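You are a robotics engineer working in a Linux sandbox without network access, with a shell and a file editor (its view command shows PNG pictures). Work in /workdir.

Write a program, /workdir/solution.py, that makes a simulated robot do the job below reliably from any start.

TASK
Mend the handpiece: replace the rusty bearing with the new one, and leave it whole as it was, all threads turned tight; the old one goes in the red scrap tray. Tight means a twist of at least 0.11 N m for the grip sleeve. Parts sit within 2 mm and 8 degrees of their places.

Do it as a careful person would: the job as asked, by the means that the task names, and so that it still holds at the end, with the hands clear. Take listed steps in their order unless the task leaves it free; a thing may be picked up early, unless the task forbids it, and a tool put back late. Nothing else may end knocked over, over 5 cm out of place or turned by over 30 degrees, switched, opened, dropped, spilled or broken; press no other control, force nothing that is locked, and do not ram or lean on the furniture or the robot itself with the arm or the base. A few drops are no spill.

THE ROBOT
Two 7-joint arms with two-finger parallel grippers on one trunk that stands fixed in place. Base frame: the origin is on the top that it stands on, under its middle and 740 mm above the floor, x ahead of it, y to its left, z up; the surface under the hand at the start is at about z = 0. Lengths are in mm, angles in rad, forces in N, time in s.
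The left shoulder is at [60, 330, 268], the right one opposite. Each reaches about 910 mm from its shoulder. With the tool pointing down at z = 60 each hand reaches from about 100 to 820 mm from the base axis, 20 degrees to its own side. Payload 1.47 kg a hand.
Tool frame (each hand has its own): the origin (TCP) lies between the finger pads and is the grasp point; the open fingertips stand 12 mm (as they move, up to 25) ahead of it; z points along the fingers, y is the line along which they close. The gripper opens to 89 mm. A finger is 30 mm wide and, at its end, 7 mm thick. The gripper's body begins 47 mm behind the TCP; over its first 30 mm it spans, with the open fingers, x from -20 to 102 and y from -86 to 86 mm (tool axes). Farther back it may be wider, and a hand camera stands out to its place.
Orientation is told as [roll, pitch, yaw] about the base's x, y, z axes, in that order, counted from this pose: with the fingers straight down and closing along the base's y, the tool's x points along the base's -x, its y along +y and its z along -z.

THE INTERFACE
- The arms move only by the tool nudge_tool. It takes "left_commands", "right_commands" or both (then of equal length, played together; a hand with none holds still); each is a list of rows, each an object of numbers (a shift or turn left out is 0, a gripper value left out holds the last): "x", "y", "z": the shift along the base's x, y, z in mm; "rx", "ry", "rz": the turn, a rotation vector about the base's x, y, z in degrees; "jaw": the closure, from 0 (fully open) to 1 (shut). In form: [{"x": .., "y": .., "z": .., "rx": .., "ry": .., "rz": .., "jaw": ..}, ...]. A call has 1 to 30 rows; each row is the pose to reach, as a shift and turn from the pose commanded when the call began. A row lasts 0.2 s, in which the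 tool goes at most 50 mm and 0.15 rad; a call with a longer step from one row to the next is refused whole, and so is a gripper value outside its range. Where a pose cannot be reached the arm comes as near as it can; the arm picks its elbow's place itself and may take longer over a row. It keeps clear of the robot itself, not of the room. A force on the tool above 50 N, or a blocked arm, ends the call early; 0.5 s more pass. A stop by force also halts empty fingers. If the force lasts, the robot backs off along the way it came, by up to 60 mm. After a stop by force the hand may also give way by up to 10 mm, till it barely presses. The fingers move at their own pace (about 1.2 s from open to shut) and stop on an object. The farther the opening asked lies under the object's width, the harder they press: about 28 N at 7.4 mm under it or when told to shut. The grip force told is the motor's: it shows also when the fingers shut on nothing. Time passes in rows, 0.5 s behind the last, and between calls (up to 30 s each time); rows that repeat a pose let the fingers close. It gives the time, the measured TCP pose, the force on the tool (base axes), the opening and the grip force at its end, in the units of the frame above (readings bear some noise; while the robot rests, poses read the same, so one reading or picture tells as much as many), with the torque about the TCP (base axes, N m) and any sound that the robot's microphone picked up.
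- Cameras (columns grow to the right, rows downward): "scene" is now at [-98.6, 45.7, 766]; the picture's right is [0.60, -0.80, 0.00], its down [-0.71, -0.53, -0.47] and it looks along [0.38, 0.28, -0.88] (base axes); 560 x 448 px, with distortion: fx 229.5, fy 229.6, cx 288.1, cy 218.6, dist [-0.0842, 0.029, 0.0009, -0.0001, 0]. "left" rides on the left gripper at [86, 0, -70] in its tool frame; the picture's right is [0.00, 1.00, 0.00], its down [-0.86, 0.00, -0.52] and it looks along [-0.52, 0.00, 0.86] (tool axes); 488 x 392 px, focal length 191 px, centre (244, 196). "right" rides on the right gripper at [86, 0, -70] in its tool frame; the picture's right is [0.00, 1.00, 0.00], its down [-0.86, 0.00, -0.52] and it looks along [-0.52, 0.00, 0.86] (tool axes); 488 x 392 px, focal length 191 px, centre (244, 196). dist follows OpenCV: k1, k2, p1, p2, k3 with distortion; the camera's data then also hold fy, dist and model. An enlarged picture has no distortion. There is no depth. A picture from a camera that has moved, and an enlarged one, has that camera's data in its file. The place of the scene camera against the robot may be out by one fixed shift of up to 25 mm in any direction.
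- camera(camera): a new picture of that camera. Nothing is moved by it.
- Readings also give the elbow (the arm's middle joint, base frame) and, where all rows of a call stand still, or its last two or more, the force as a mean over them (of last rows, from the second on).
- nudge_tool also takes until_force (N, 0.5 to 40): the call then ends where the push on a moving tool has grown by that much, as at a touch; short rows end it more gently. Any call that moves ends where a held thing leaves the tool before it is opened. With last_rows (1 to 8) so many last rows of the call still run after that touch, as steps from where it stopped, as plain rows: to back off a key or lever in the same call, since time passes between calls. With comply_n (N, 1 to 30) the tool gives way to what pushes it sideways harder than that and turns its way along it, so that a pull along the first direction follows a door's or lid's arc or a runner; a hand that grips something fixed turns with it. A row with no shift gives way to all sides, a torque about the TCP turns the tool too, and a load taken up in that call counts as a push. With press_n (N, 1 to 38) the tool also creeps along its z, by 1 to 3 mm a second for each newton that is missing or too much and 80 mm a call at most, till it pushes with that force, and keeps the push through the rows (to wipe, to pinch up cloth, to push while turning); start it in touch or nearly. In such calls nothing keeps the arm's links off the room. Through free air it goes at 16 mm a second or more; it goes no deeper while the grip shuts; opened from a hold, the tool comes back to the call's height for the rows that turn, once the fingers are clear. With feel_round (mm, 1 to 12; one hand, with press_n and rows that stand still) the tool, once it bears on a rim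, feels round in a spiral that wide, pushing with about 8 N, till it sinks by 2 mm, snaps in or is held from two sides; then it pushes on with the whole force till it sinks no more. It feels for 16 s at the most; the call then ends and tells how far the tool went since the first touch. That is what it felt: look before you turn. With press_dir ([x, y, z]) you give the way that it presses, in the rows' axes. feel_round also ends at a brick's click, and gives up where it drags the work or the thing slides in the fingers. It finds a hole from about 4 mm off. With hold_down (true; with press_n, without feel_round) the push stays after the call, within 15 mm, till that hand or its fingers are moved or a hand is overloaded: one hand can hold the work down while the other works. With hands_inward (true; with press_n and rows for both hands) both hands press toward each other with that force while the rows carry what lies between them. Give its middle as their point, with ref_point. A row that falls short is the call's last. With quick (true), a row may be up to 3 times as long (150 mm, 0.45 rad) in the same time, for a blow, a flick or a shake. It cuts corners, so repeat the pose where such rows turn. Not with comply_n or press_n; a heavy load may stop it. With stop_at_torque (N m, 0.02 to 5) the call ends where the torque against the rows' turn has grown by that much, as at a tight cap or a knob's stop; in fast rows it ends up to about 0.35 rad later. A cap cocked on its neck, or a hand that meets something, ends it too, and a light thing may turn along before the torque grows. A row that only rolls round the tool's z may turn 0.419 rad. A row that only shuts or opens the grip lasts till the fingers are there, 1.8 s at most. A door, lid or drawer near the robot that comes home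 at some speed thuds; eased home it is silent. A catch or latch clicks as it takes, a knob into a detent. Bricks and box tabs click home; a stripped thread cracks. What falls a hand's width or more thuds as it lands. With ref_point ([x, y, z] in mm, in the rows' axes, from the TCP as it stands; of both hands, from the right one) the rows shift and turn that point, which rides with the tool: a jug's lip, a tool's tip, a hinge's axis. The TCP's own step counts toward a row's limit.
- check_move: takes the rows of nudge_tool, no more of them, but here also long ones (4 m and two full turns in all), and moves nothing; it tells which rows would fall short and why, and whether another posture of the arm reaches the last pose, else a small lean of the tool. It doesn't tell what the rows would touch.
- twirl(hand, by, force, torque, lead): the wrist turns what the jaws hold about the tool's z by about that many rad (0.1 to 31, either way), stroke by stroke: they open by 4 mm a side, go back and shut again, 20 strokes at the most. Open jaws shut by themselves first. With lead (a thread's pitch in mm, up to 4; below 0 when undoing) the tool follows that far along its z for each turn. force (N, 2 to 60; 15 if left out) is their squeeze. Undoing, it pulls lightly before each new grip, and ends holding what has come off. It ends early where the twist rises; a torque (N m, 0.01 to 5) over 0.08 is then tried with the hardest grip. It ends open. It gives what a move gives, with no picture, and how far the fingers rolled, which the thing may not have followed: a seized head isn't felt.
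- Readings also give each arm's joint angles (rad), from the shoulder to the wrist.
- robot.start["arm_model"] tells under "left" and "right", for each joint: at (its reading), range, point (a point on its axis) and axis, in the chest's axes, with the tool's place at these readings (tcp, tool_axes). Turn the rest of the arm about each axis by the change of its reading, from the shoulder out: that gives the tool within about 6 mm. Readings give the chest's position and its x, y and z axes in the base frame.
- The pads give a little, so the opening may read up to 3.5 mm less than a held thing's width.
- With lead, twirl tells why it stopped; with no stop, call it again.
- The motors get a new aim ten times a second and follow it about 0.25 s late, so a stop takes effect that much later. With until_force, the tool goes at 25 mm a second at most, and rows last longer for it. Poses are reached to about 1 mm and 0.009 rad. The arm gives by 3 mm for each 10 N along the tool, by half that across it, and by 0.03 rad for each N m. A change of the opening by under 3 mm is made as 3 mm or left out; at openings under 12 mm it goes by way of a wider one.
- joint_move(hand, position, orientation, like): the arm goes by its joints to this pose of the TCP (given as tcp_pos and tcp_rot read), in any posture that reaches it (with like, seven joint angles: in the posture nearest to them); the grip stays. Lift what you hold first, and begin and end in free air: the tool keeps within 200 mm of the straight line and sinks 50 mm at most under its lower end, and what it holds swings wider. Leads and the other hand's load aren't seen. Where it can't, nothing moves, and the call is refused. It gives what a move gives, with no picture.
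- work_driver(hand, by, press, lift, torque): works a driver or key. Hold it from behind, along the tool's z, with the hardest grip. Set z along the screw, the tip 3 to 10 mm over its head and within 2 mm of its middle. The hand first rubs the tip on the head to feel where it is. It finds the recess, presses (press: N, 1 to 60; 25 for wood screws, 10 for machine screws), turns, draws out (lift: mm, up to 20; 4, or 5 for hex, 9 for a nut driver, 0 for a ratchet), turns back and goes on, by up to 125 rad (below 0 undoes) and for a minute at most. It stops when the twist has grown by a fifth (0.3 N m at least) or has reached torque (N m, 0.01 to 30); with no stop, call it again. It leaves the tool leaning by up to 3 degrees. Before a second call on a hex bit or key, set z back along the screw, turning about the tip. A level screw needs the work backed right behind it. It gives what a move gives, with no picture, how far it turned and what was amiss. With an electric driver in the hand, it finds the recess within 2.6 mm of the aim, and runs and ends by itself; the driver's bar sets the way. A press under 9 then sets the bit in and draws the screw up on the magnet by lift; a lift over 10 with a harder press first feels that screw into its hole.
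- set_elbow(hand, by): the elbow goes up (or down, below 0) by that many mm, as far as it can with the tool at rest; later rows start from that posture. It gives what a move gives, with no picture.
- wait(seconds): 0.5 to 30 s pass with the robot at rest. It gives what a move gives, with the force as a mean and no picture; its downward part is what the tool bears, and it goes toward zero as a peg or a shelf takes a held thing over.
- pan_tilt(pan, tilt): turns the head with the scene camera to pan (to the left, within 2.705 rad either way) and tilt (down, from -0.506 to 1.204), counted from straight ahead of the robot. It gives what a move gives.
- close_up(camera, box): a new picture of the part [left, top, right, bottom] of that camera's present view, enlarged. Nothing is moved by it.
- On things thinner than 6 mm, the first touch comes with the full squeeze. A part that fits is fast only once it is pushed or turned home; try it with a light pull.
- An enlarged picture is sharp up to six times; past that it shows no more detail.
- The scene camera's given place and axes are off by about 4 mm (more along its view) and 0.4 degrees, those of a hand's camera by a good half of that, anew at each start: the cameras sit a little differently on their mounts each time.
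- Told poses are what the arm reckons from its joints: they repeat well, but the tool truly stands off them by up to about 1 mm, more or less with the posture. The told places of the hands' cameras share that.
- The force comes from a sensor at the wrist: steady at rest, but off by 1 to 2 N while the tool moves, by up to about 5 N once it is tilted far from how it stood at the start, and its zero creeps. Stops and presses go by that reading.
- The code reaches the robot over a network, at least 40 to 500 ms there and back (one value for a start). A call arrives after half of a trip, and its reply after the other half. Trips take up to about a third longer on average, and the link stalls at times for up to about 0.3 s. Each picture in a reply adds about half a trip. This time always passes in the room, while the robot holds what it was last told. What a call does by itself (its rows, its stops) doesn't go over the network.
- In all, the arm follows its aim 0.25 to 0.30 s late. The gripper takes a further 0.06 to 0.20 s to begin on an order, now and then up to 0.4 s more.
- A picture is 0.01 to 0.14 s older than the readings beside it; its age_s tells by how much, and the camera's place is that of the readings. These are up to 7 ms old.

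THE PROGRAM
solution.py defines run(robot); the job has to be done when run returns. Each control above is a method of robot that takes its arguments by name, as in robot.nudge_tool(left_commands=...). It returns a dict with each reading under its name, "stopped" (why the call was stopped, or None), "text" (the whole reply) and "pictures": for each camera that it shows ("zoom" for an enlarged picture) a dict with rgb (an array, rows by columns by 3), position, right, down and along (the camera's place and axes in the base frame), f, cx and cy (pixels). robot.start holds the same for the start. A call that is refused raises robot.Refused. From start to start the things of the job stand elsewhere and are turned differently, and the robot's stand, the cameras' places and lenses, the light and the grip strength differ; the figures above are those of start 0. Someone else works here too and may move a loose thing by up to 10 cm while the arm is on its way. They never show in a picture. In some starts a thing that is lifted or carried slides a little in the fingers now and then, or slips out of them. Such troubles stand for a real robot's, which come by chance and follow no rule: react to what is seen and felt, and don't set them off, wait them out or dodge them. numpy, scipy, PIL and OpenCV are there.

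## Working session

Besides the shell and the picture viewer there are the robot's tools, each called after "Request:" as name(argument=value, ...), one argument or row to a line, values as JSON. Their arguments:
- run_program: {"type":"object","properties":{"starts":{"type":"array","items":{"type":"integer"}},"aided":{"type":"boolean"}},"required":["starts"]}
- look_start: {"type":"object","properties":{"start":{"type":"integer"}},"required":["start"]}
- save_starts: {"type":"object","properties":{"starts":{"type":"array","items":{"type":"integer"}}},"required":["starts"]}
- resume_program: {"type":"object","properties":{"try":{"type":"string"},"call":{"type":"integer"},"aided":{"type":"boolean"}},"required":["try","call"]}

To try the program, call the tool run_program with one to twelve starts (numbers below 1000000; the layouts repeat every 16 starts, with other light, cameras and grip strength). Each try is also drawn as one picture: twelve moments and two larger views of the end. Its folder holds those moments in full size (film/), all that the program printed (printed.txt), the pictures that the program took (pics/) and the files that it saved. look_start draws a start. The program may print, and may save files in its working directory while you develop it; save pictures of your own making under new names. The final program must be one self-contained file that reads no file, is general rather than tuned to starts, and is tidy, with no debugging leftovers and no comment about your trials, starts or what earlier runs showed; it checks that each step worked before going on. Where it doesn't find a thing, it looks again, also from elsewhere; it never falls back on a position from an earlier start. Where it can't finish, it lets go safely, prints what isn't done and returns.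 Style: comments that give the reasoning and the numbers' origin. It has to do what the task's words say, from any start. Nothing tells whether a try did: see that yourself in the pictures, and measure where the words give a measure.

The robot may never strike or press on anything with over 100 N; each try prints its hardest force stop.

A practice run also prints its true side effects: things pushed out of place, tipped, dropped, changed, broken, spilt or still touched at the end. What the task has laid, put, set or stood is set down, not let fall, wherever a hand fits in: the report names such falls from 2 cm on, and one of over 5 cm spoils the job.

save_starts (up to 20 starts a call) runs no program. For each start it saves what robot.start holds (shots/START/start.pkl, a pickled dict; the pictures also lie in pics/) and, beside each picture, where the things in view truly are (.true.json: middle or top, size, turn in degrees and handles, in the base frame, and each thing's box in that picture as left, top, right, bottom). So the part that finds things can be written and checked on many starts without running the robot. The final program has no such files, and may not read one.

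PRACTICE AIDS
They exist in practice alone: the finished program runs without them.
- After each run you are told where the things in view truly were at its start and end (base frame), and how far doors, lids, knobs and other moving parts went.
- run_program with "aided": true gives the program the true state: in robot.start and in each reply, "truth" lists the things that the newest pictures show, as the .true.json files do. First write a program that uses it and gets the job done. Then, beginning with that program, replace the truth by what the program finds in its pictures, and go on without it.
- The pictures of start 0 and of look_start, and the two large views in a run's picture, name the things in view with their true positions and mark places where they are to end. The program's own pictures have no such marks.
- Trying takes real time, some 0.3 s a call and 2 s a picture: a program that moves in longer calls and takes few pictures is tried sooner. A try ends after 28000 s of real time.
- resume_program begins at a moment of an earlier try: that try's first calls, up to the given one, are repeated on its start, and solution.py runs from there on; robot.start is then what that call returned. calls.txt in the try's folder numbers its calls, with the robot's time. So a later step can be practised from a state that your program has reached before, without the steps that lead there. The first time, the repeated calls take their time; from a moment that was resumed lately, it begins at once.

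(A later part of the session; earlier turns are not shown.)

```bash
cd /workdir && cat src/f_job.py
```

```text
# ------------------------------------------------------------------------------------------------
# The job. The handpiece stands upright in a bolted holder. Its parts come off upward in the order
# bur, dust cap, grip sleeve, collar, bearing, and go on again the other way round.
# ------------------------------------------------------------------------------------------------

class Part:
    def __init__(self, name, shape, seat, lead, width, rests=0, handle=0, ways=None):
        self.name, self.shape = name, shape
        self.seat = seat        # the height of its foot on the handpiece
        self.lead = lead        # how far its foot stands ahead of the TCP when it is held
        self.width = width      # the opening that the fingers read on it
        self.rests = rests      # how far above its seat it stays till it is screwed or pressed home
        self.handle = handle    # how far past its middle it is gripped when it has fallen
        # The ways in which it can come to rest: the tilt of its axis and the height of its middle.
        self.ways = ways or [(0, shape.height / 2), (math.pi / 2, shape.radius)]
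        self.long = shape.height > 4 * shape.radius
        self.centred = [(shape, -shape.height / 2 * UP)]

    def judge(self, views, pose):
        """Any straight edge passes for the bur's shank, so the blue band on it must show as well."""
        if self.shape is CUTTER:
            bands = []
            for view in views:
                colours = np.log(sample(view.tone, view.project(pose(np.outer(np.arange(-14, 12), UP)))[None])[0])
                blue = 2 * (colours[:, 2] - colours[:, 0])    # log B/R along it; the band is 5 to 7 mm past the middle
                bands.append(blue[18:23].max() - max(np.median(blue[:14]), blue[-1]))
            pose.match += np.clip(np.mean(bands) - 0.2, -0.4, 0.1) * 2
        return pose


# Each lead keeps the pads on the part alone and the fingertips off what lies under it.
BUR = Part('bur', CUTTER, 143, 54, 5.0, handle=18, ways=[(1.525, 2.4)])
CAP = Part('dust cap', NOSE, 151, 25.5, 12.6, 1, ways=[(0, 5), (math.pi / 2, 6.4), (2.2, 6.8), (math.pi, 5)])
SLEEVE = Part('grip sleeve', TUBE, 86, 36, 23.2, 3, handle=4, ways=[(0, 32), (1.62, 11.3)])
COLLAR = Part('collar', BRASS_RING, 129, 26.5, 11.5)
OLD = Part('rusty bearing', RUSTY_RING, 124, 19, 12.5)
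NEW = Part('new bearing', SEALED_RING, 124, 19, 12.7)

SPINDLE_TOP = 161.0
BEARING_PEG, SPARE_PEG, BUR_BLOCK = np.array([[-22.0, -16, 0], [22, -16, 0], [0, 20, 0]])   # on the board
BOARD_TOP, PEG_SHOULDER, BLOCK_TOP, TRAY_FLOOR = 10.0, 18.0, 26.0, 4.0    # the block's hole ends at the board's top
BOARD = [(PLATE, np.zeros(3)), (BLOCK, BUR_BLOCK), (FUNNEL, BUR_BLOCK), (PEG, SPARE_PEG), (PEG, BEARING_PEG)]
HOMES = {NEW: at(BEARING_PEG, PEG_SHOULDER), BUR: at(BUR_BLOCK, BOARD_TOP)}    # their feet on the board
TRAVEL = 238.0    # TCP height: the fingertips clear the bur, and a held bur the spindle, by 17 mm
LOW = 110.0       # TCP height: the fingertips clear the tallest loose part by 20 mm
STROKE = 2.9      # the wrist's turn in one stroke on the sleeve
PADS = np.array([0.0, 0.0, 20.0])    # where the pads take a small part, in the tool's frame
STEEP = 0.5       # the hand leans more than this only to right a fallen part
TIP_OVER = -0.95  # a ring that lay on its side, let go at this lean, is 20 degrees past its tipping point

# The hand as points in the tool's frame, from boxes: x from, x to, half width, and the z of the front.
HAND = np.array([(x, y, front - behind)
                 for least, most, side, front in ((-15, 15, 30, FINGERTIP), (-15, 15, 42, 5), (-12, 12, 68, -8),
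                                                  (-40, 40, 53, -47), (0, 113, 20, -60))
                 for x in np.linspace(least, most, 2 + (most - least) // 12)
                 for y in np.linspace(-side, side, 2 + side // 6) for behind in (0, 30)])
WRIST = np.array([at(55 * toward(k * math.pi / 6), -behind) for k in range(12) for behind in range(130, 390, 25)])


def alone(shape):
    return [(shape, np.zeros(3))]


class Bench:
    """Where things are, and how the hand gets to them."""

    def __init__(self, robot):
        self.arms = [Arm(robot, 'left'), Arm(robot, 'right')]
        self.arm = None                 # the arm at work; the other one waits out of the way
        self.stand = self.axis = None   # the handpiece's measured pose, and its axis as last seen
        self.board = self.tray = None
        self.plan = self.clear = None   # a plan of the bench, and the free room at each of its cells
        self.back = None                # the x at which the bare bench ends and the leaflet stands
        self.barred = []                # places and bearings at which the hand has met something
        self.mounted = [OLD, COLLAR, SLEEVE, CAP, BUR]
        self.on_board = {NEW: HOMES[NEW]}    # part: its foot in the board's frame
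        self.parked = {}                     # part: where its foot was last seen
        self.lost_at = None                  # where to begin looking for a part that is in none of these

    def rest(self, arm):
        """Put an arm high up at its own side."""
        azimuth = arm.sign * math.radians(80)
        arm.jump(at(arm.shoulder + 380 * toward(azimuth), 450), azimuth)

    def rise(self, height=TRAVEL):
        arm = self.arm
        if arm.aim[2] < height - 1:
            arm.move(at(arm.aim, height))
        if lean_of(arm.aim_tool) < -STEEP:
            arm.move(arm.aim, facing(bearing_of(arm.aim_tool)))

    def use(self, arm, place, bearing, lean=0.0):
        """Bring an arm high over a place, after sending the other away."""
        if arm is not self.arm:
            self.rest(self.arms[1 - self.arms.index(arm)])
        self.arm = arm
        arm.jump(at(place, 400), bearing, lean)

    def travel(self, place, tool, height=TRAVEL):
        """Go over everything to above a place. A steep lean is taken up only there, as the wrist sweeps wide."""
        self.rise(height)
        steep = lean_of(tool) < -STEEP
        self.arm.swing(at(place, height), facing(bearing_of(tool)) if steep else tool)
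        if steep:
            self.arm.settle(at(place, height), tool)

    def touch(self, height, step=0.8, force=3.0):
        """Go down to a TCP height. Returns the height at which something was met, or None."""
        arm = self.arm
        reached = arm.move(at(arm.aim, height), step=step, rest=1, until_force=force)
        return None if reached else arm.tcp[2]

    def barring(self, reason):
        """The trouble of having met something; the hand will face another way here next time."""
        self.barred.append((self.arm.tcp, bearing_of(self.arm.tool)))
        return Trouble(reason)

    def descend(self, place, tool):
        """Bring the TCP down to a place: briskly where the air is known to be free, else feeling its way."""
        arm, known = self.arm, self.obstacles(place)
        room = self.room(place, tool, known[known[:, 3] > 40])
        if room < -8:
            raise Trouble('there is no room for the hand at %s' % np.round(place))
        arm.move(at(place, arm.aim[2]), tool)
        if room > 8 and arm.aim[2] > LOW:
            arm.move(at(place, max(place[2], LOW)))
        if self.touch(place[2], step=5, force=8) is not None:
            raise self.barring('the hand met something on its way down to %s' % np.round(place))

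    def loose(self):
        """The feet of the parts that stand on the bench, on the board or in the tray."""
        return {**self.parked, **{part: self.board(foot) for part, foot in self.on_board.items()}}

    def lost(self, part):
        return part not in self.mounted and part not in self.loose()

    def lose(self, part, place):
        """Strike a part from the record of where things are."""
        self.mounted = [other for other in self.mounted if other is not part]
        self.on_board.pop(part, None)
        self.parked.pop(part, None)
        self.lost_at = at(place, 0)

    def ground(self, place):
        """The height of what a loose part would rest on at a place."""
        for pose, shape, height in ((self.board, PLATE, BOARD_TOP), (self.tray, TRAY, TRAY_FLOOR)):
            if (np.abs((place - pose.origin) @ pose.axes)[:2] < shape.half).all():
                return height
        return 0.0

    def obstacles(self, place):
        """What stands about, as upright cylinders (x, y, radius, height), save what is at the place, if any."""
        things = [(self.axis, 56, 12), (self.axis, 36, 55), (self.axis, 13, 150), (self.axis, 7, 195)]
        things += [(np.zeros(2), 60, 900)] + [(arm.shoulder, 65, 900) for arm in self.arms]
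        # The leaflet leans back by 30 degrees.
        things += [((self.back + z / 2 + 5000, self.axis[1]), 5000, z + 45) for z in range(0, 270, 45)]
        things += [(foot, part.shape.radius, foot[2] + part.shape.height) for part, foot in self.loose().items()]
        things += [(self.board(BUR_BLOCK), 14, BLOCK_TOP), (self.board(SPARE_PEG), 5, 23), (self.board(BEARING_PEG), 5, 23)]
        things += [(point, 2, TRAY.height) for point in self.tray(TRAY.edges(None)[0][::2])]
        return np.array([(*centre[:2], radius, height) for centre, radius, height in things
                         if place is None or apart(centre, place) > 12])

    def room(self, place, tool, known):
        """How far the hand stays from obstacles with the TCP at a place, up to 30 mm; less if out of reach."""
        body = place + np.vstack([HAND, WRIST]) @ tool.T
        beside = np.linalg.norm(body[:, None, :2] - known[:, :2], axis=-1) - known[:, 2]
        return min(np.maximum(beside, 3 * (body[:, 2:] - known[:, 3])).min(), 30) - 5 * self.arm.strain(place, tool)

    def best_tool(self, place, choices, lean=None, gaps=None):
        """The tool's axes for working with the TCP at a place, out of choices of (the wrist's roll, its worth):
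        within reach, with room for the hand, and leaning no more than that takes. Worth counts like mm of room."""
        azimuth, known = self.arm.polar(place)[0], self.obstacles(place)
        barred = [bearing - azimuth for spot, bearing in self.barred if apart(spot, place) < 20]

        def merit(roll, worth, lean):
            tool = facing(azimuth + roll, lean)
            room = self.room(place, tool, known)
            worth += room + 4 * min(room, 0) - 150 * lean - 50 * sum(abs(wrap(roll - other)) < 0.4 for other in barred)
            if gaps:
                # A plan tells no heights. Most things are low, but keep the camera off them if it can be.
                hand = place + HAND @ tool.T
                worth += gaps(hand[hand[:, 2] < 45]).min(initial=20) + 10 * np.mean(gaps(hand) > 10)
            return worth

        leans = np.arange(0, 0.41, 0.04) if lean is None else [lean]
        roll, worth, lean = max(((*choice, lean) for choice in choices for lean in leans), key=lambda c: merit(*c))
        LOG('stance', place, roll, lean, worth, merit(roll, worth, lean) + 150 * lean - worth, self.room(place, facing(azimuth + roll, lean), known))
        return facing(azimuth + roll, lean)

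    def stance(self, place, liked=None, lean=None, gaps=None):
        """The best tool for a place, facing as liked if that is about as good."""
        liked = 0 if liked is None else np.clip(wrap(liked - self.arm.polar(place)[0]), -2.3, 2.3)
        rolls = np.r_[liked, np.linspace(-2.3, 2.3, 31)]
        if lean is not None and lean < -STEEP:
            # The wrist then reaches only to the sides; the arm's own side is the emptier one.
            liked, rolls = -self.arm.sign * math.pi / 2, rolls[np.abs(rolls) > 1.2]
        return self.best_tool(place, [(roll, -2 * abs(roll - liked)) for roll in rolls], lean, gaps)

    def see_around(self, place):
        return Plan(self.arm.look(place, 170), place, 150, 0)

    def handpiece(self):
        return ([(MOTOR, np.zeros(3)), (SPINDLE, np.zeros(3))]
                + [(part.shape, part.seat * UP) for part in self.mounted])

    def survey(self):
        """Look over the bench from one place after another till all three things are found."""
        left, right = self.arms
        for arm, place, bearing in ((right, (300, 100), 180), (left, (330, 420), 150), (left, (260, 130), -140),
                                    (right, (330, -150), 140), (right, (330, -420), -150), (left, (200, 600), 170)):
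            # Leaning back by 0.35 rad, the camera looks almost straight down.
            self.use(arm, place, math.radians(bearing), -0.35)
            plan = Plan(arm.look(), place, 400)
            # A leaflet shows the holder too, so a teal patch counts only if a handpiece stands on it.
            for patch in plan.find('holder', 3):
                if self.axis is None and patch.match > 0.15:
                    view = arm.look(at(patch.origin, 110), 110)
                    found = fit(view, self.handpiece(), Pose(patch.origin), [16, 16, 0, 0, 0, 0])
                    LOG('holder', patch.origin, patch.match, found.origin, found.match)
                    self.axis = found.origin if found.match > 0.3 else None
            for name in ('board', 'tray'):
                found, known = plan.find(name)[0], getattr(self, name)
                LOG(name, found.origin, found.match)
                if found.match > 0.55 and (known is None or found.match > known.match):
                    setattr(self, name, found)
            if self.axis is not None and apart(self.axis, place) < 220 and self.plan is None:
                self.plan, self.clear = plan, plan.bench(self.axis)
                behind = (self.clear > 25) & (np.abs(plan.places[..., 1] - self.axis[1]) < 100)
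                self.back = plan.places[behind][:, 0].max(initial=self.axis[0] + 150) + 25
            if self.plan and self.board and self.tray:
                self.board = self.fit_board(self.board)
                return
        raise Trouble('the handpiece, the parts board and the scrap tray were not all found')

    def fit_board(self, rough):
        """The board's exact pose. Its outline is nearly square, so all four quarter turns are tried."""
        view = self.arm.look(at(rough.origin, 10), 70)
        pieces = BOARD + ([(SEALED_RING, self.on_board[NEW])] if NEW in self.on_board else [])
        fits = [fit(view, pieces, rough.moved(np.r_[0, 0, 0, k * math.pi / 2 * UP]), [10, 10, 0, 0, 0, 0.2])
                for k in range(4)]
        LOG('board fits', np.array([f.match for f in fits]))
        return max(fits, key=lambda found: found.match)

    def measure_camera(self):
        """Find the camera's mounting error and the handpiece's axis together, from views all round.

        Rolling the wrist swings the error about while the handpiece stays, which tells them apart.
        The arm nearer to the handpiece does the job: it is the stiffer one there.
        """
        arm, views = min(self.arms, key=lambda a: a.polar(self.axis)[1]), []
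        azimuth = arm.polar(self.axis)[0]
        self.use(arm, self.axis, azimuth)
        arm.swing(at(self.axis, 260), facing(azimuth - 2.0))
        arm.fingers(70)
        pose = fit(arm.look(at(self.axis, 130), 60), self.handpiece(), Pose(self.axis), [16, 16, 0, 0, 0, 0])
        LOG('first', pose.origin, pose.match)
        if pose.match < 0.25:
            raise Trouble('the handpiece is not where it was seen')
        for roll, height in ((-2.0, 205), (-1.2, 165), (-0.4, 240), (0.4, 205), (1.2, 165), (2.0, 240)):
            arm.swing(at(pose.origin, height), facing(azimuth + roll))
            views.append(arm.look(at(pose.origin, 160), 30 if height > 200 else 42))
        # Each view's own fit gives a start; the mounting error makes them differ by a few mm.
        fits = [fit(view, self.handpiece(), pose, [12, 12, 0, 0, 0, 0]) for view in views]
        pixels = [view.project(found(SPINDLE_TOP * UP)) for view, found in zip(views, fits)]
        LOG('fits', np.array([np.r_[f.origin[:2], f.match] for f in fits]))

        def scatter(values):
            for view in views:
                view.remount(np.r_[values[2:], 0, 0, 0])
            return np.r_[np.concatenate([view.project(at(values, SPINDLE_TOP)) - pixel
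                                         for view, pixel in zip(views, pixels)]), values[2:] / 2]

        rough = least_squares(scatter, np.r_[pose.origin[:2], 0, 0, 0], loss='soft_l1').x
        pose, mount = refine(views, self.handpiece(), Pose(at(rough, 0)), [1, 1, 0.5, 0.002, 0.002, 0], 5,
                             np.r_[rough[2:], 0, 0, 0])
        LOG('mount', rough, pose.origin, 1000 * pose.axes[:2, 2], pose.match, mount[:3], 1000 * mount[3:])
        if pose.match < 0.35:
            raise Trouble('the camera could not be measured against the handpiece')
        arm.mount, self.stand, self.axis = mount, pose, at(pose(SPINDLE_TOP * UP), 0)

    def see_axis(self):
        """Look where the spindle's top is; the arm's own error changes a little with its posture."""
        view = self.arm.look(self.stand((SPINDLE_TOP - 6) * UP), 20)
        found = fit(view, self.handpiece(), self.stand, [2, 2, 0, 0, 0, 0])
        LOG('axis', found(SPINDLE_TOP * UP) - self.stand(SPINDLE_TOP * UP), found.match)
        self.axis = at((found if found.match > 0.4 else self.stand)(SPINDLE_TOP * UP), 0)

    def see_height(self, part, low, high):
        """The height of a part's foot on the spindle, looked for between two heights; None if not seen."""
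        middle, half = (low + high) / 2, (high - low) / 2
        view = self.arm.look(at(self.axis, middle + part.shape.height / 2), 0.45 * part.shape.height + 0.7 * half + 12)
        shape = part.shape.above(SPINDLE_TOP + 2 - part.seat) if part is BUR else part.shape
        upright = turn(bearing_of(view.tool) * UP)    # its x points to the camera
        found = fit(view, alone(shape), Pose(at(self.axis, middle), upright), [0, 0.6, half, 0, 0, 0])
        LOG('height', part.name, found.origin - self.axis, found.match)
        # The sleeve's bare nose looks half like the cap.
        return found.origin[2] if found.match > (0.55 if part is CAP else 0.3) else None

    def lookouts(self, place):
        """Take the hand to one viewpoint after another: over a place, from other sides, then around it."""
        azimuth = self.arm.polar(place)[0]
        around = [(place + far * toward(azimuth + k * math.pi / 3), 0) for far in (140, 300) for k in range(6)]
        for spot, roll in [(place, -1.6), (place, 1.6)] + around:
            spot = self.arm.within_reach(spot)
            tool = facing(self.arm.polar(spot)[0] + roll)
            if self.room(at(spot, TRAVEL), tool, self.obstacles(spot)) > 0:
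                try:
                    self.travel(spot, tool)
                except Trouble:    # the robot's own body may be in the way; the next viewpoint will do
                    if self.arm.emptied():
                        raise
                else:
                    yield spot

    def go_over(self, name, offset, height, lean=None):
        """Go over a point of the board or of the tray, which someone may have moved meanwhile.

        Returns the point and the tool's axes for working there with the TCP at a height.
        """
        def see(centre):
            found = Plan(self.arm.look(at(centre, 8), 190), centre, 170, 10).find(name)[0]
            LOG(name, 'again', found.origin, found.match)
            if found.match > 0.45:
                setattr(self, name, self.fit_board(found) if name == 'board' else found)
            return found.match > 0.45

        for _ in range(4):
            place = getattr(self, name)(offset)
            tool = self.stance(at(place, height), lean=lean)
            self.travel(place, tool)
            if not see(place) and not any(see(spot) for spot in self.lookouts(place)):
                break
            if apart(getattr(self, name)(offset), place) < 7 and apart(self.arm.aim, place) < 3:
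                return getattr(self, name)(offset), tool
        raise Trouble('the %s was not found' % name)

    def see_block(self):
        """The board's pose anew, from a close look at the block for the bur."""
        view = self.arm.look(at(self.board(BUR_BLOCK), BLOCK_TOP), 28)
        found = fit(view, BOARD[:4], self.board, [4, 4, 0, 0, 0, 0.04])
        LOG('block', found(BUR_BLOCK) - self.board(BUR_BLOCK), found.match)
        if found.match < 0.28:
            raise Trouble('the board is not where it was')
        self.board = found
        return found

    def see_standing(self, part, foot, span):
        """The foot of a part that stands upright within a span of a place; None if it is not seen."""
        view = self.arm.look(foot + part.shape.height / 2 * UP, 0.4 * part.shape.height + span + 10)
        shape = part.shape.above(BLOCK_TOP + 4 - BOARD_TOP) if part is BUR else part.shape
        found = fit(view, alone(shape), Pose(foot), [span, span, 0, 0, 0, 0])
        LOG('standing', part.name, found.origin, found.origin - foot, found.match)
        return found.origin if found.match > (0.35 if part is BUR else 0.5) else None

    def resting_fits(self, view, part, place, span):
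        """Fits of a part's middle within a span of a place, in every way that it can rest; the best first."""
        fits = []
        for tilt, height in part.ways:
            lying = math.sin(tilt) > 0.1
            for yaw in np.arange(12 if lying else 1) * math.pi / 6:
                start = Pose(at(place, self.ground(place) + height), turn(yaw * UP), tilt=tilt)
                free = [span, min(span, 14), 0, 0, 0, 0.27] if lying else [span, span, 0, 0, 0, 0]
                fits.append(part.judge([view], fit(view, part.centred, start, free)))
        return sorted(fits, key=lambda pose: -pose.match)

    def see_resting(self, part, place):
        """The pose of a loose part's middle from three sides: one view can't tell which way a ring faces."""
        spot, views = self.arm.within_reach(place), []
        for roll in (-1.5, 0, 1.5):
            tool = facing(self.arm.polar(spot)[0] + roll)
            self.travel(spot, tool)
            if apart(spot, self.axis) > 20 and self.room(at(spot, LOW), tool, self.obstacles(spot)) > 8:
                self.arm.move(at(spot, LOW), rest=1)
            views.append(self.arm.look(place, 0.5 * part.shape.height + 12))
        starts = [pose for view in views for pose in self.resting_fits(view, part, place, 6)[:5]]
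        fits = [part.judge(views, refine(views, part.centred, pose, [2, 2, 2, 0.03, 0.1, 0.2], 7)[0]) for pose in starts]
        found = max(fits, key=lambda pose: pose.match)
        LOG('RESTING', part.name, found.origin, found.axes[:, 2], found.match, np.array([f.match for f in fits]))
        return found

    def search_for(self, part, place):
        """Find a loose part among the specks around a place. Returns the pose of its middle."""
        known = [*self.obstacles(None), *[(x, y, 2, BOARD_TOP) for x, y, _ in self.board(PLATE.edges(None)[0])]]
        for spot in self.lookouts(place):
            fits = []
            for speck in Plan(self.arm.look(spot, 190), spot, 170, 5).specks(7, known):
                close = self.arm.look(at(speck, 6), 0.9 * part.shape.height + 16)
                fits.append(self.resting_fits(close, part, speck, 6 + part.shape.height / 2)[0])
                LOG('speck', speck, fits[-1].origin, fits[-1].match)
                if fits[-1].match > 0.62:
                    break
            # A fit may have strayed onto a known part nearby, and one ring is much like another.
            fits = [pose for pose in fits if pose.match > 0.42
                    and all(apart(pose.origin, thing) > thing[2] + 1 for thing in self.obstacles(None))]
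            for rough in sorted(fits, key=lambda pose: -pose.match)[:2]:
                found = self.see_resting(part, rough.origin)
                if found.match > (0.5 if part.long else 0.42):    # straight edges are common
                    return found
                known.append((*rough.origin[:2], 8, 5))
        raise Trouble('the %s was not found' % part.name)

    def choose_spot(self, part, lean=0.0, across=False):
        """Look for a bare spot to put a part on. Returns it and the tool's axes there, which may be asked
        to face across the way to the handpiece."""
        for _ in range(5):
            spot = self.free_spot(part)
            place, way = at(spot, part.lead), self.axis - spot
            liked = math.atan2(way[0], -way[1]) if across else None
            self.travel(spot, facing(bearing_of(self.stance(place, liked, lean))))
            plan = self.see_around(spot)
            # The smallest part shows in about a hundred cells, the tip of the hand's shadow in a few.
            if plan.things()[plan.gap_to(spot) < 26].sum() < 20:
                return spot, self.stance(place, liked, lean, plan.gaps([(*spot[:2], 20, 0)]))
            self.avoid(spot)
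        raise Trouble('no place was found for the %s' % part.name)

    def avoid(self, spot):
        self.clear = np.minimum(self.clear, self.plan.gap_to(spot) - 15)

    def free_spot(self, part):
        """A bare place near the handpiece, with room for the hand all round and well within its reach."""
        gap_to = self.plan.gap_to
        wants = [(self.clear, 50), (gap_to(self.axis), 115), (gap_to(self.board.origin), 105),
                 (gap_to(self.tray.origin), 95), (gap_to(self.arm.shoulder), 240), (gap_to(np.zeros(2)), 190),
                 (self.back - self.plan.places[..., 0], 60)]
        wants += [(gap_to(foot), 90 if SLEEVE in (part, other) else 60) for other, foot in self.parked.items()]
        cost = (gap_to(self.axis) + sum(8 * np.maximum(least - value, 0) for value, least in wants)
                + 1000 * (self.clear < 25))
        LOG('spot cost', float(cost.min()), self.plan.places[np.unravel_index(cost.argmin(), cost.shape)])
        return at(self.plan.places[np.unravel_index(cost.argmin(), cost.shape)], 0)
```

```bash
cd /workdir && sed -n 1,300p src/g_steps.py
```

```text
class Job(Bench):
    def __init__(self, robot):
        super().__init__(robot)
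        self.held = None                # the part in the fingers,
        self.in_hand = None             # and its pose in the tool's frame
        self.laying = None              # if it was picked up fallen: the lean at which to lay it down
        self.unloaded = np.zeros(3)     # the force reading with nothing touched
        self.scrapped = False           # whether the old bearing may stay as it lies in the tray

    # ---- small moves ----

    def ease(self, shift, limit, wring=0.0):
        """Push down or pull up by `shift`, with about `limit` at most. Returns whether it got there.

        A load along the tool bends the arm sideways too, which would jam the part: so give way.
        Wringing to and fro about the part's axis turns most of the friction away from the push.
        """
        arm, way = self.arm, math.copysign(1, shift)
        goal, straight, heights = arm.tcp[2] + shift, arm.aim_tool, []
        trace = []  #DEV
        pivot = self.in_hand.origin if self.held else TCP
        wring *= math.cos(lean_of(straight))    # a level hand would swing the whole arm about
        for stroke in range(60):
            load, to_go = arm.force - self.unloaded, way * (goal - arm.tcp[2])
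            spare = limit + way * load[2]
            heights.append(way * arm.tcp[2])
            trace.append('%.1f:%.1f(%.0f)' % (arm.tcp[2], load[2], np.hypot(*load[:2])))  #DEV
            done = to_go < 0.3 or (stroke > 0 and (arm.heard('pop') or arm.heard('snap')))
            if done or (stroke > 2 and spare < 3 and heights[-1] - heights[-4] < 0.5):
                break
            # The arm gives by 0.3 mm a newton along the tool and by half of that across it.
            step = np.clip(0.3 * spare, -1, 3.0 if wring and limit > 12 else 1.2)
            aside = 0.12 * load[:2] * (np.hypot(*load[:2]) > 1)
            arm.move(arm.aim + arm.aim_tool @ pivot + np.r_[aside, way * step],
                     turn(wring * (-1) ** stroke * UP) @ straight, pivot, step=1.5, rest=2, loaded=True)
        LOG('ease', wring, ' '.join(trace))
        if wring:
            arm.move(arm.aim + arm.aim_tool @ pivot + [0.12, 0.12, 0.25] * load, straight, pivot, rest=1, loaded=True)
        return done

    def take(self, part, foot, tool, lead=None):
        """Go down or up along a part that stands upright with its foot at a place, and grip it."""
        arm = self.arm
        if arm.opening < part.width + 10:
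            arm.fingers(part.width + 14)
        # However the tool leans, the middle of the pads comes to the same place on the part.
        goal = foot + ((lead or part.lead) - PADS[2]) * UP - tool @ PADS
        if np.linalg.norm(turn_vector(tool @ arm.aim_tool.T)) > 0.5:
            arm.swing(at(goal, arm.aim[2]), tool)
        arm.settle(at(goal, max(arm.aim[2], goal[2])), tool)
        if arm.aim[2] > goal[2] + 0.5 and self.touch(goal[2], step=4, force=6) is not None:
            raise self.barring('the fingers met something on the way to the %s' % part.name)
        self.grip(part, foot, UP)

    def grip(self, part, foot, axis, allowed=2.0):
        """Shut the fingers on a part, given its foot, the direction of its axis, and how far its width may be off."""
        arm = self.arm
        self.unloaded = arm.force.copy()
        arm.fingers(0)
        width = arm.opening
        if abs(width - part.width) > allowed:
            arm.fingers(max(width, part.width) + 14)
            raise Trouble('the fingers closed to %.1f mm on the %s' % (width, part.name))
        # The pads centre the part along y, and square it.
        x, _, z = axis @ arm.aim_tool
        self.in_hand = Pose((foot - arm.tcp) @ arm.tool * [1, 0, 1], facing(0, math.atan2(-x, -z)).T)
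        self.held, self.laying, arm.holding = part, None, width

    def release(self):
        self.arm.fingers(self.held.width + 14)
        self.held, self.arm.holding = None, 0.0

    def note_drop(self):
        """If the held part has left the fingers, it counts as lost from where the hand is."""
        if self.held and self.arm.emptied():
            self.lose(self.held, self.arm.tcp)
            self.held, self.arm.holding = None, 0.0

    def held_lean(self):
        """The tool's lean at which the held part is upright."""
        return lean_of(self.in_hand.axes.T)

    def see_held(self):
        """Measure how far the held part has slid down in the fingers since it was gripped."""
        arm, part = self.arm, self.held
        view = arm.look(arm.tcp + arm.tool @ self.in_hand(part.shape.height / 2 * UP), 0.45 * part.shape.height + 13)
        pads = min(part.lead - 15, part.shape.height / 2 + 20) * UP
        guess = Pose(view.tcp + view.tool @ self.in_hand(pads - 5 * UP), view.tool @ self.in_hand.axes)
        found = fit(view, [(part.shape, -pads)], guess, [0, 0.6, 9, 0.015, 0, 0])
        LOG('held', part.name, (found(-pads) - view.tcp) @ view.tool, found.match, 'was', self.in_hand.origin)
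        if found.match > 0.35:
            self.in_hand.origin = (found(-pads) - view.tcp) @ view.tool

    def carry_over(self, place, tool):
        """Carry the held part to above a place, 15 mm higher than the spindle and no more."""
        self.travel(place, tool, SPINDLE_TOP + 15 + max(FINGERTIP, -(tool @ self.in_hand.origin)[2]))

    def carry_to(self, foot, tool):
        self.arm.settle(foot, tool, self.in_hand.origin)

    def foot(self):
        return self.arm.tcp + self.arm.tool @ self.in_hand.origin

    def lower(self, height, **options):
        """Lower the held part's foot to a height. Returns the foot's height at a touch, or None."""
        met = self.touch(self.arm.tcp[2] + height - self.foot()[2], **options)
        return None if met is None else self.foot()[2]

    def feel_in(self, mouth, tool, pitch, eased):
        """Lower the held part 5 mm into or over a mouth. From its rim, try again a little aside."""
        for radius, angle in [(0, 0)] + [(1, k * 1.05) for k in range(6)] + [(2, k * 0.63) for k in range(10)]:
            aside = pitch * radius * toward(bearing_of(tool) + angle)
            self.carry_to(mouth + aside + 5 * UP, tool)
            self.unloaded = self.arm.force.copy()
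            met = self.lower(mouth[2] - 5, step=0.6)
            LOG('entry', self.held.name, aside, met)
            if met is None or (eased and self.ease(-3, eased, wring=0.4)):
                return
            self.arm.move(self.arm.aim + 4 * UP, loaded=True)
            self.see_held()
        raise Trouble('the %s does not find its way in' % self.held.name)

    # ---- at the handpiece ----

    def work_tool(self, lean=0.0):
        return self.stance(at(self.axis, 120), lean=lean)

    def stroke_tool(self, way):
        """The tool's axes at the start of a stroke on the sleeve, 1 to screw it down and -1 to undo it.
        The camera sweeps the side that faces away from the arm's base."""
        return facing(self.arm.polar(self.axis)[0] + way * STROKE / 2)

    def come_to_handpiece(self, part, lean=0.0):
        """Bring the open hand over the handpiece, and look where that stands."""
        self.travel(self.axis, self.work_tool(lean))
        self.arm.fingers(part.width + 14)
        self.arm.move(at(self.axis, 222), rest=1)
        self.see_axis()

    def see_on_spindle(self, part):
        """The height of a part's foot on the spindle, or None; it may be anywhere above its seat."""
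        return self.see_height(part, part.seat - 2, SPINDLE_TOP if part in (OLD, NEW) else part.seat + 16)

    def find_on_spindle(self, part):
        foot = self.see_on_spindle(part)
        if foot is None:
            self.lose(part, self.axis)
            raise Trouble('the %s is not seen on the handpiece' % part.name)
        return foot

    def take_off(self, part):
        arm = self.arm
        # The bur is gripped with the lean that the arm will need to reach its block.
        lean = lean_of(self.stance(at(self.board(BUR_BLOCK), 70))) if part is BUR else 0.0
        self.come_to_handpiece(part, lean)
        tool, foot = self.work_tool(lean), self.find_on_spindle(part)
        if abs(foot - part.seat) < 1.2:
            foot = part.seat
        if part is SLEEVE:
            self.unscrew(foot)
        elif part is CAP:
            self.free_cap(foot, tool)
        else:
            self.take(part, at(self.axis, self.wring_up(foot, tool) if part is OLD else foot), tool)
        clear = SPINDLE_TOP + 3
        while self.foot()[2] < clear - 1:
            if part is OLD:
                moved = self.ease(clear - self.foot()[2], 15, wring=0.6)
            else:
                moved = self.ease(1.5, 10) or self.ease(2.5, 15, wring=0.4)
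                if moved and abs(arm.force[2] - self.unloaded[2]) < 2.5:
                    arm.move(arm.aim + max(clear - self.foot()[2], 0) * UP, step=3, rest=1, until_force=4)
            if not moved:
                self.release()
                raise Trouble('the %s does not come off' % part.name)
        self.mounted.remove(part)
        arm.move(arm.aim + 12 * UP)

    def wring_up(self, foot, tool):
        """Work the old bearing up near the spindle's top. It creeps in the pads, so grip deep and anew."""
        for _ in range(6):
            if foot > SPINDLE_TOP - 10:
                break
            self.take(OLD, at(self.axis, foot), tool, 18)
            self.ease(min(SPINDLE_TOP - 6 - foot, 17), 17, wring=0.6)
            self.release()
            foot = self.see_height(OLD, foot - 1, SPINDLE_TOP) or foot
        return foot

    def free_cap(self, foot, tool):
        """Pull the cap out of its snap fit, and end holding it.

        The pads slip at about 18 N. A cap that sits tighter is lifted by the sleeve, which ends 1 mm
        under it and rises by 1 mm a turn; after 2.3 turns the cap can't snap back.
        """
        arm = self.arm
        for strokes in (5, 1, 0):
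            self.take(CAP, at(self.axis, foot), tool)
            self.ease(1.2, 26)
            pull = self.unloaded[2] - arm.force[2]
            if pull < 7:
                return
            arm.move(arm.aim - 0.3 * pull * UP, step=2, rest=1, loaded=True)
            self.release()
            arm.fingers(SLEEVE.width + 14)
            sleeve = self.see_height(SLEEVE, SLEEVE.seat - 2, SLEEVE.seat + 5) or SLEEVE.seat
            for _ in range(strokes):
                self.take(SLEEVE, at(self.axis, sleeve), self.stroke_tool(-1))
                sleeve += STROKE / (2 * math.pi)
                arm.swing(arm.aim + STROKE / (2 * math.pi) * UP, self.stroke_tool(1), loaded=True)
                self.release()
            arm.swing(at(self.axis, CAP.seat + CAP.lead + 4), tool)
            foot = self.see_height(CAP, CAP.seat - 1, CAP.seat + 8) or CAP.seat + 1
        raise Trouble('the dust cap does not come off')

    def twirl(self, way, **options):
        """One stroke on the sleeve. Returns what the robot tells of it."""
        arm = self.arm
        if np.linalg.norm(turn_vector(self.stroke_tool(way) @ arm.tool.T)) > 0.3:
            if arm.opening < SLEEVE.width + 5:
                arm.fingers(SLEEVE.width + 12)
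            arm.swing(at(self.axis, arm.aim[2]), self.stroke_tool(way))
        return arm.do('twirl', by=way * STROKE, force=30 if way < 0 else 20, lead=way, **options)['text']

    def unscrew(self, foot):
        """Undo the sleeve's thread of three turns, and end holding it."""
        self.take(SLEEVE, at(self.axis, foot), self.stroke_tool(-1))
        if foot > SLEEVE.seat + 2:    # it may be off its thread already
            if self.ease(2.5, 6):
                return
            self.release()
            self.take(SLEEVE, at(self.axis, foot), self.stroke_tool(-1))
        if not any('come off' in self.twirl(-1) for _ in range(10)):
            self.release()
            raise Trouble('the grip sleeve does not come off its thread')
        self.in_hand.origin[0] = 0

    def put_on(self, part):
        """Thread the held part over the spindle's top, or the bur into it, and let it go there."""
        tool = self.work_tool(self.held_lean())
        self.carry_over(self.axis, tool)
        self.see_held()
        self.carry_to(at(self.axis, SPINDLE_TOP + 15), tool)
        if self.held_lean() > -STEEP:    # from a level hand, the part hides the spindle
            self.see_axis()
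        # The chamfers catch a part that is up to 0.9 mm off. A bearing is a tight fit from the start.
        self.feel_in(at(self.axis, SPINDLE_TOP), tool, 1.0, 15 if part is NEW else 8)
        self.push_down(part)
        self.mounted.append(part)

    def push_down(self, part):
        """Take the held part down the spindle as far as it goes by the grip alone, and let it go."""
        goal = part.seat + part.rests
        if part is NEW:
            # A leaning hand only starts the bearing; it is wrung home with an upright one.
            self.ease(-3 if self.held_lean() > 0.02 else goal - 1 - self.foot()[2], 17, wring=0.6)
        while part is not NEW and self.foot()[2] > goal + 1:
            if self.foot()[2] < goal + 6 or self.lower(goal + 4, step=2.5, force=4) is None:
                self.lower(goal - 1.5, step=0.6)
            if self.foot()[2] > goal + 1 and not self.ease(-min(self.foot()[2] - goal, 4), 10, wring=0.3):
                break
        if part is BUR:
            self.ease(-3, 8)
        LOG('down', part.name, self.foot()[2])
        self.release()

    def seat(self, part):
        """See that a part on the spindle is down on its seat, and make it fast there."""
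        if apart(self.arm.aim, self.axis) > 12 or self.arm.aim[2] > 230:
            self.come_to_handpiece(part)
        for _ in range(5):
            foot = self.find_on_spindle(part)
            if foot < part.seat + part.rests + (1.5 if part.rests else 1.0):
                break
            self.take(part, at(self.axis, foot), self.work_tool())
            self.push_down(part)
        else:
            raise Trouble('the %s does not go down to its seat' % part.name)
        if part is SLEEVE:
            self.screw(foot)
        if part is CAP:
            self.snap_on()

    def screw(self, foot):
        """Screw the sleeve down and tight, and measure the twist that it then holds."""
        arm = self.arm
        self.take(SLEEVE, at(self.axis, foot), self.stroke_tool(1))
        for _ in range(11):
            if 'torque asked' in self.twirl(1, torque=0.16):
                break
        self.release()
        foot = self.see_height(SLEEVE, SLEEVE.seat - 2, SLEEVE.seat + 6)
        if foot is None or foot > SLEEVE.seat + 1:
            raise Trouble('the grip sleeve is not down on its thread')
        # The twist grows by about 1 N m a radian. Aim well over the 0.11 N m asked, short of the 0.2 it came with.
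        zero, twist = arm.twist, 0.0
        trace = []  #DEV
        self.take(SLEEVE, at(self.axis, SLEEVE.seat), facing(bearing_of(arm.aim_tool)))
        for _ in range(40):
            arm.move(arm.aim, turn(-0.005 * UP) @ arm.aim_tool, rest=2, loaded=True)
```

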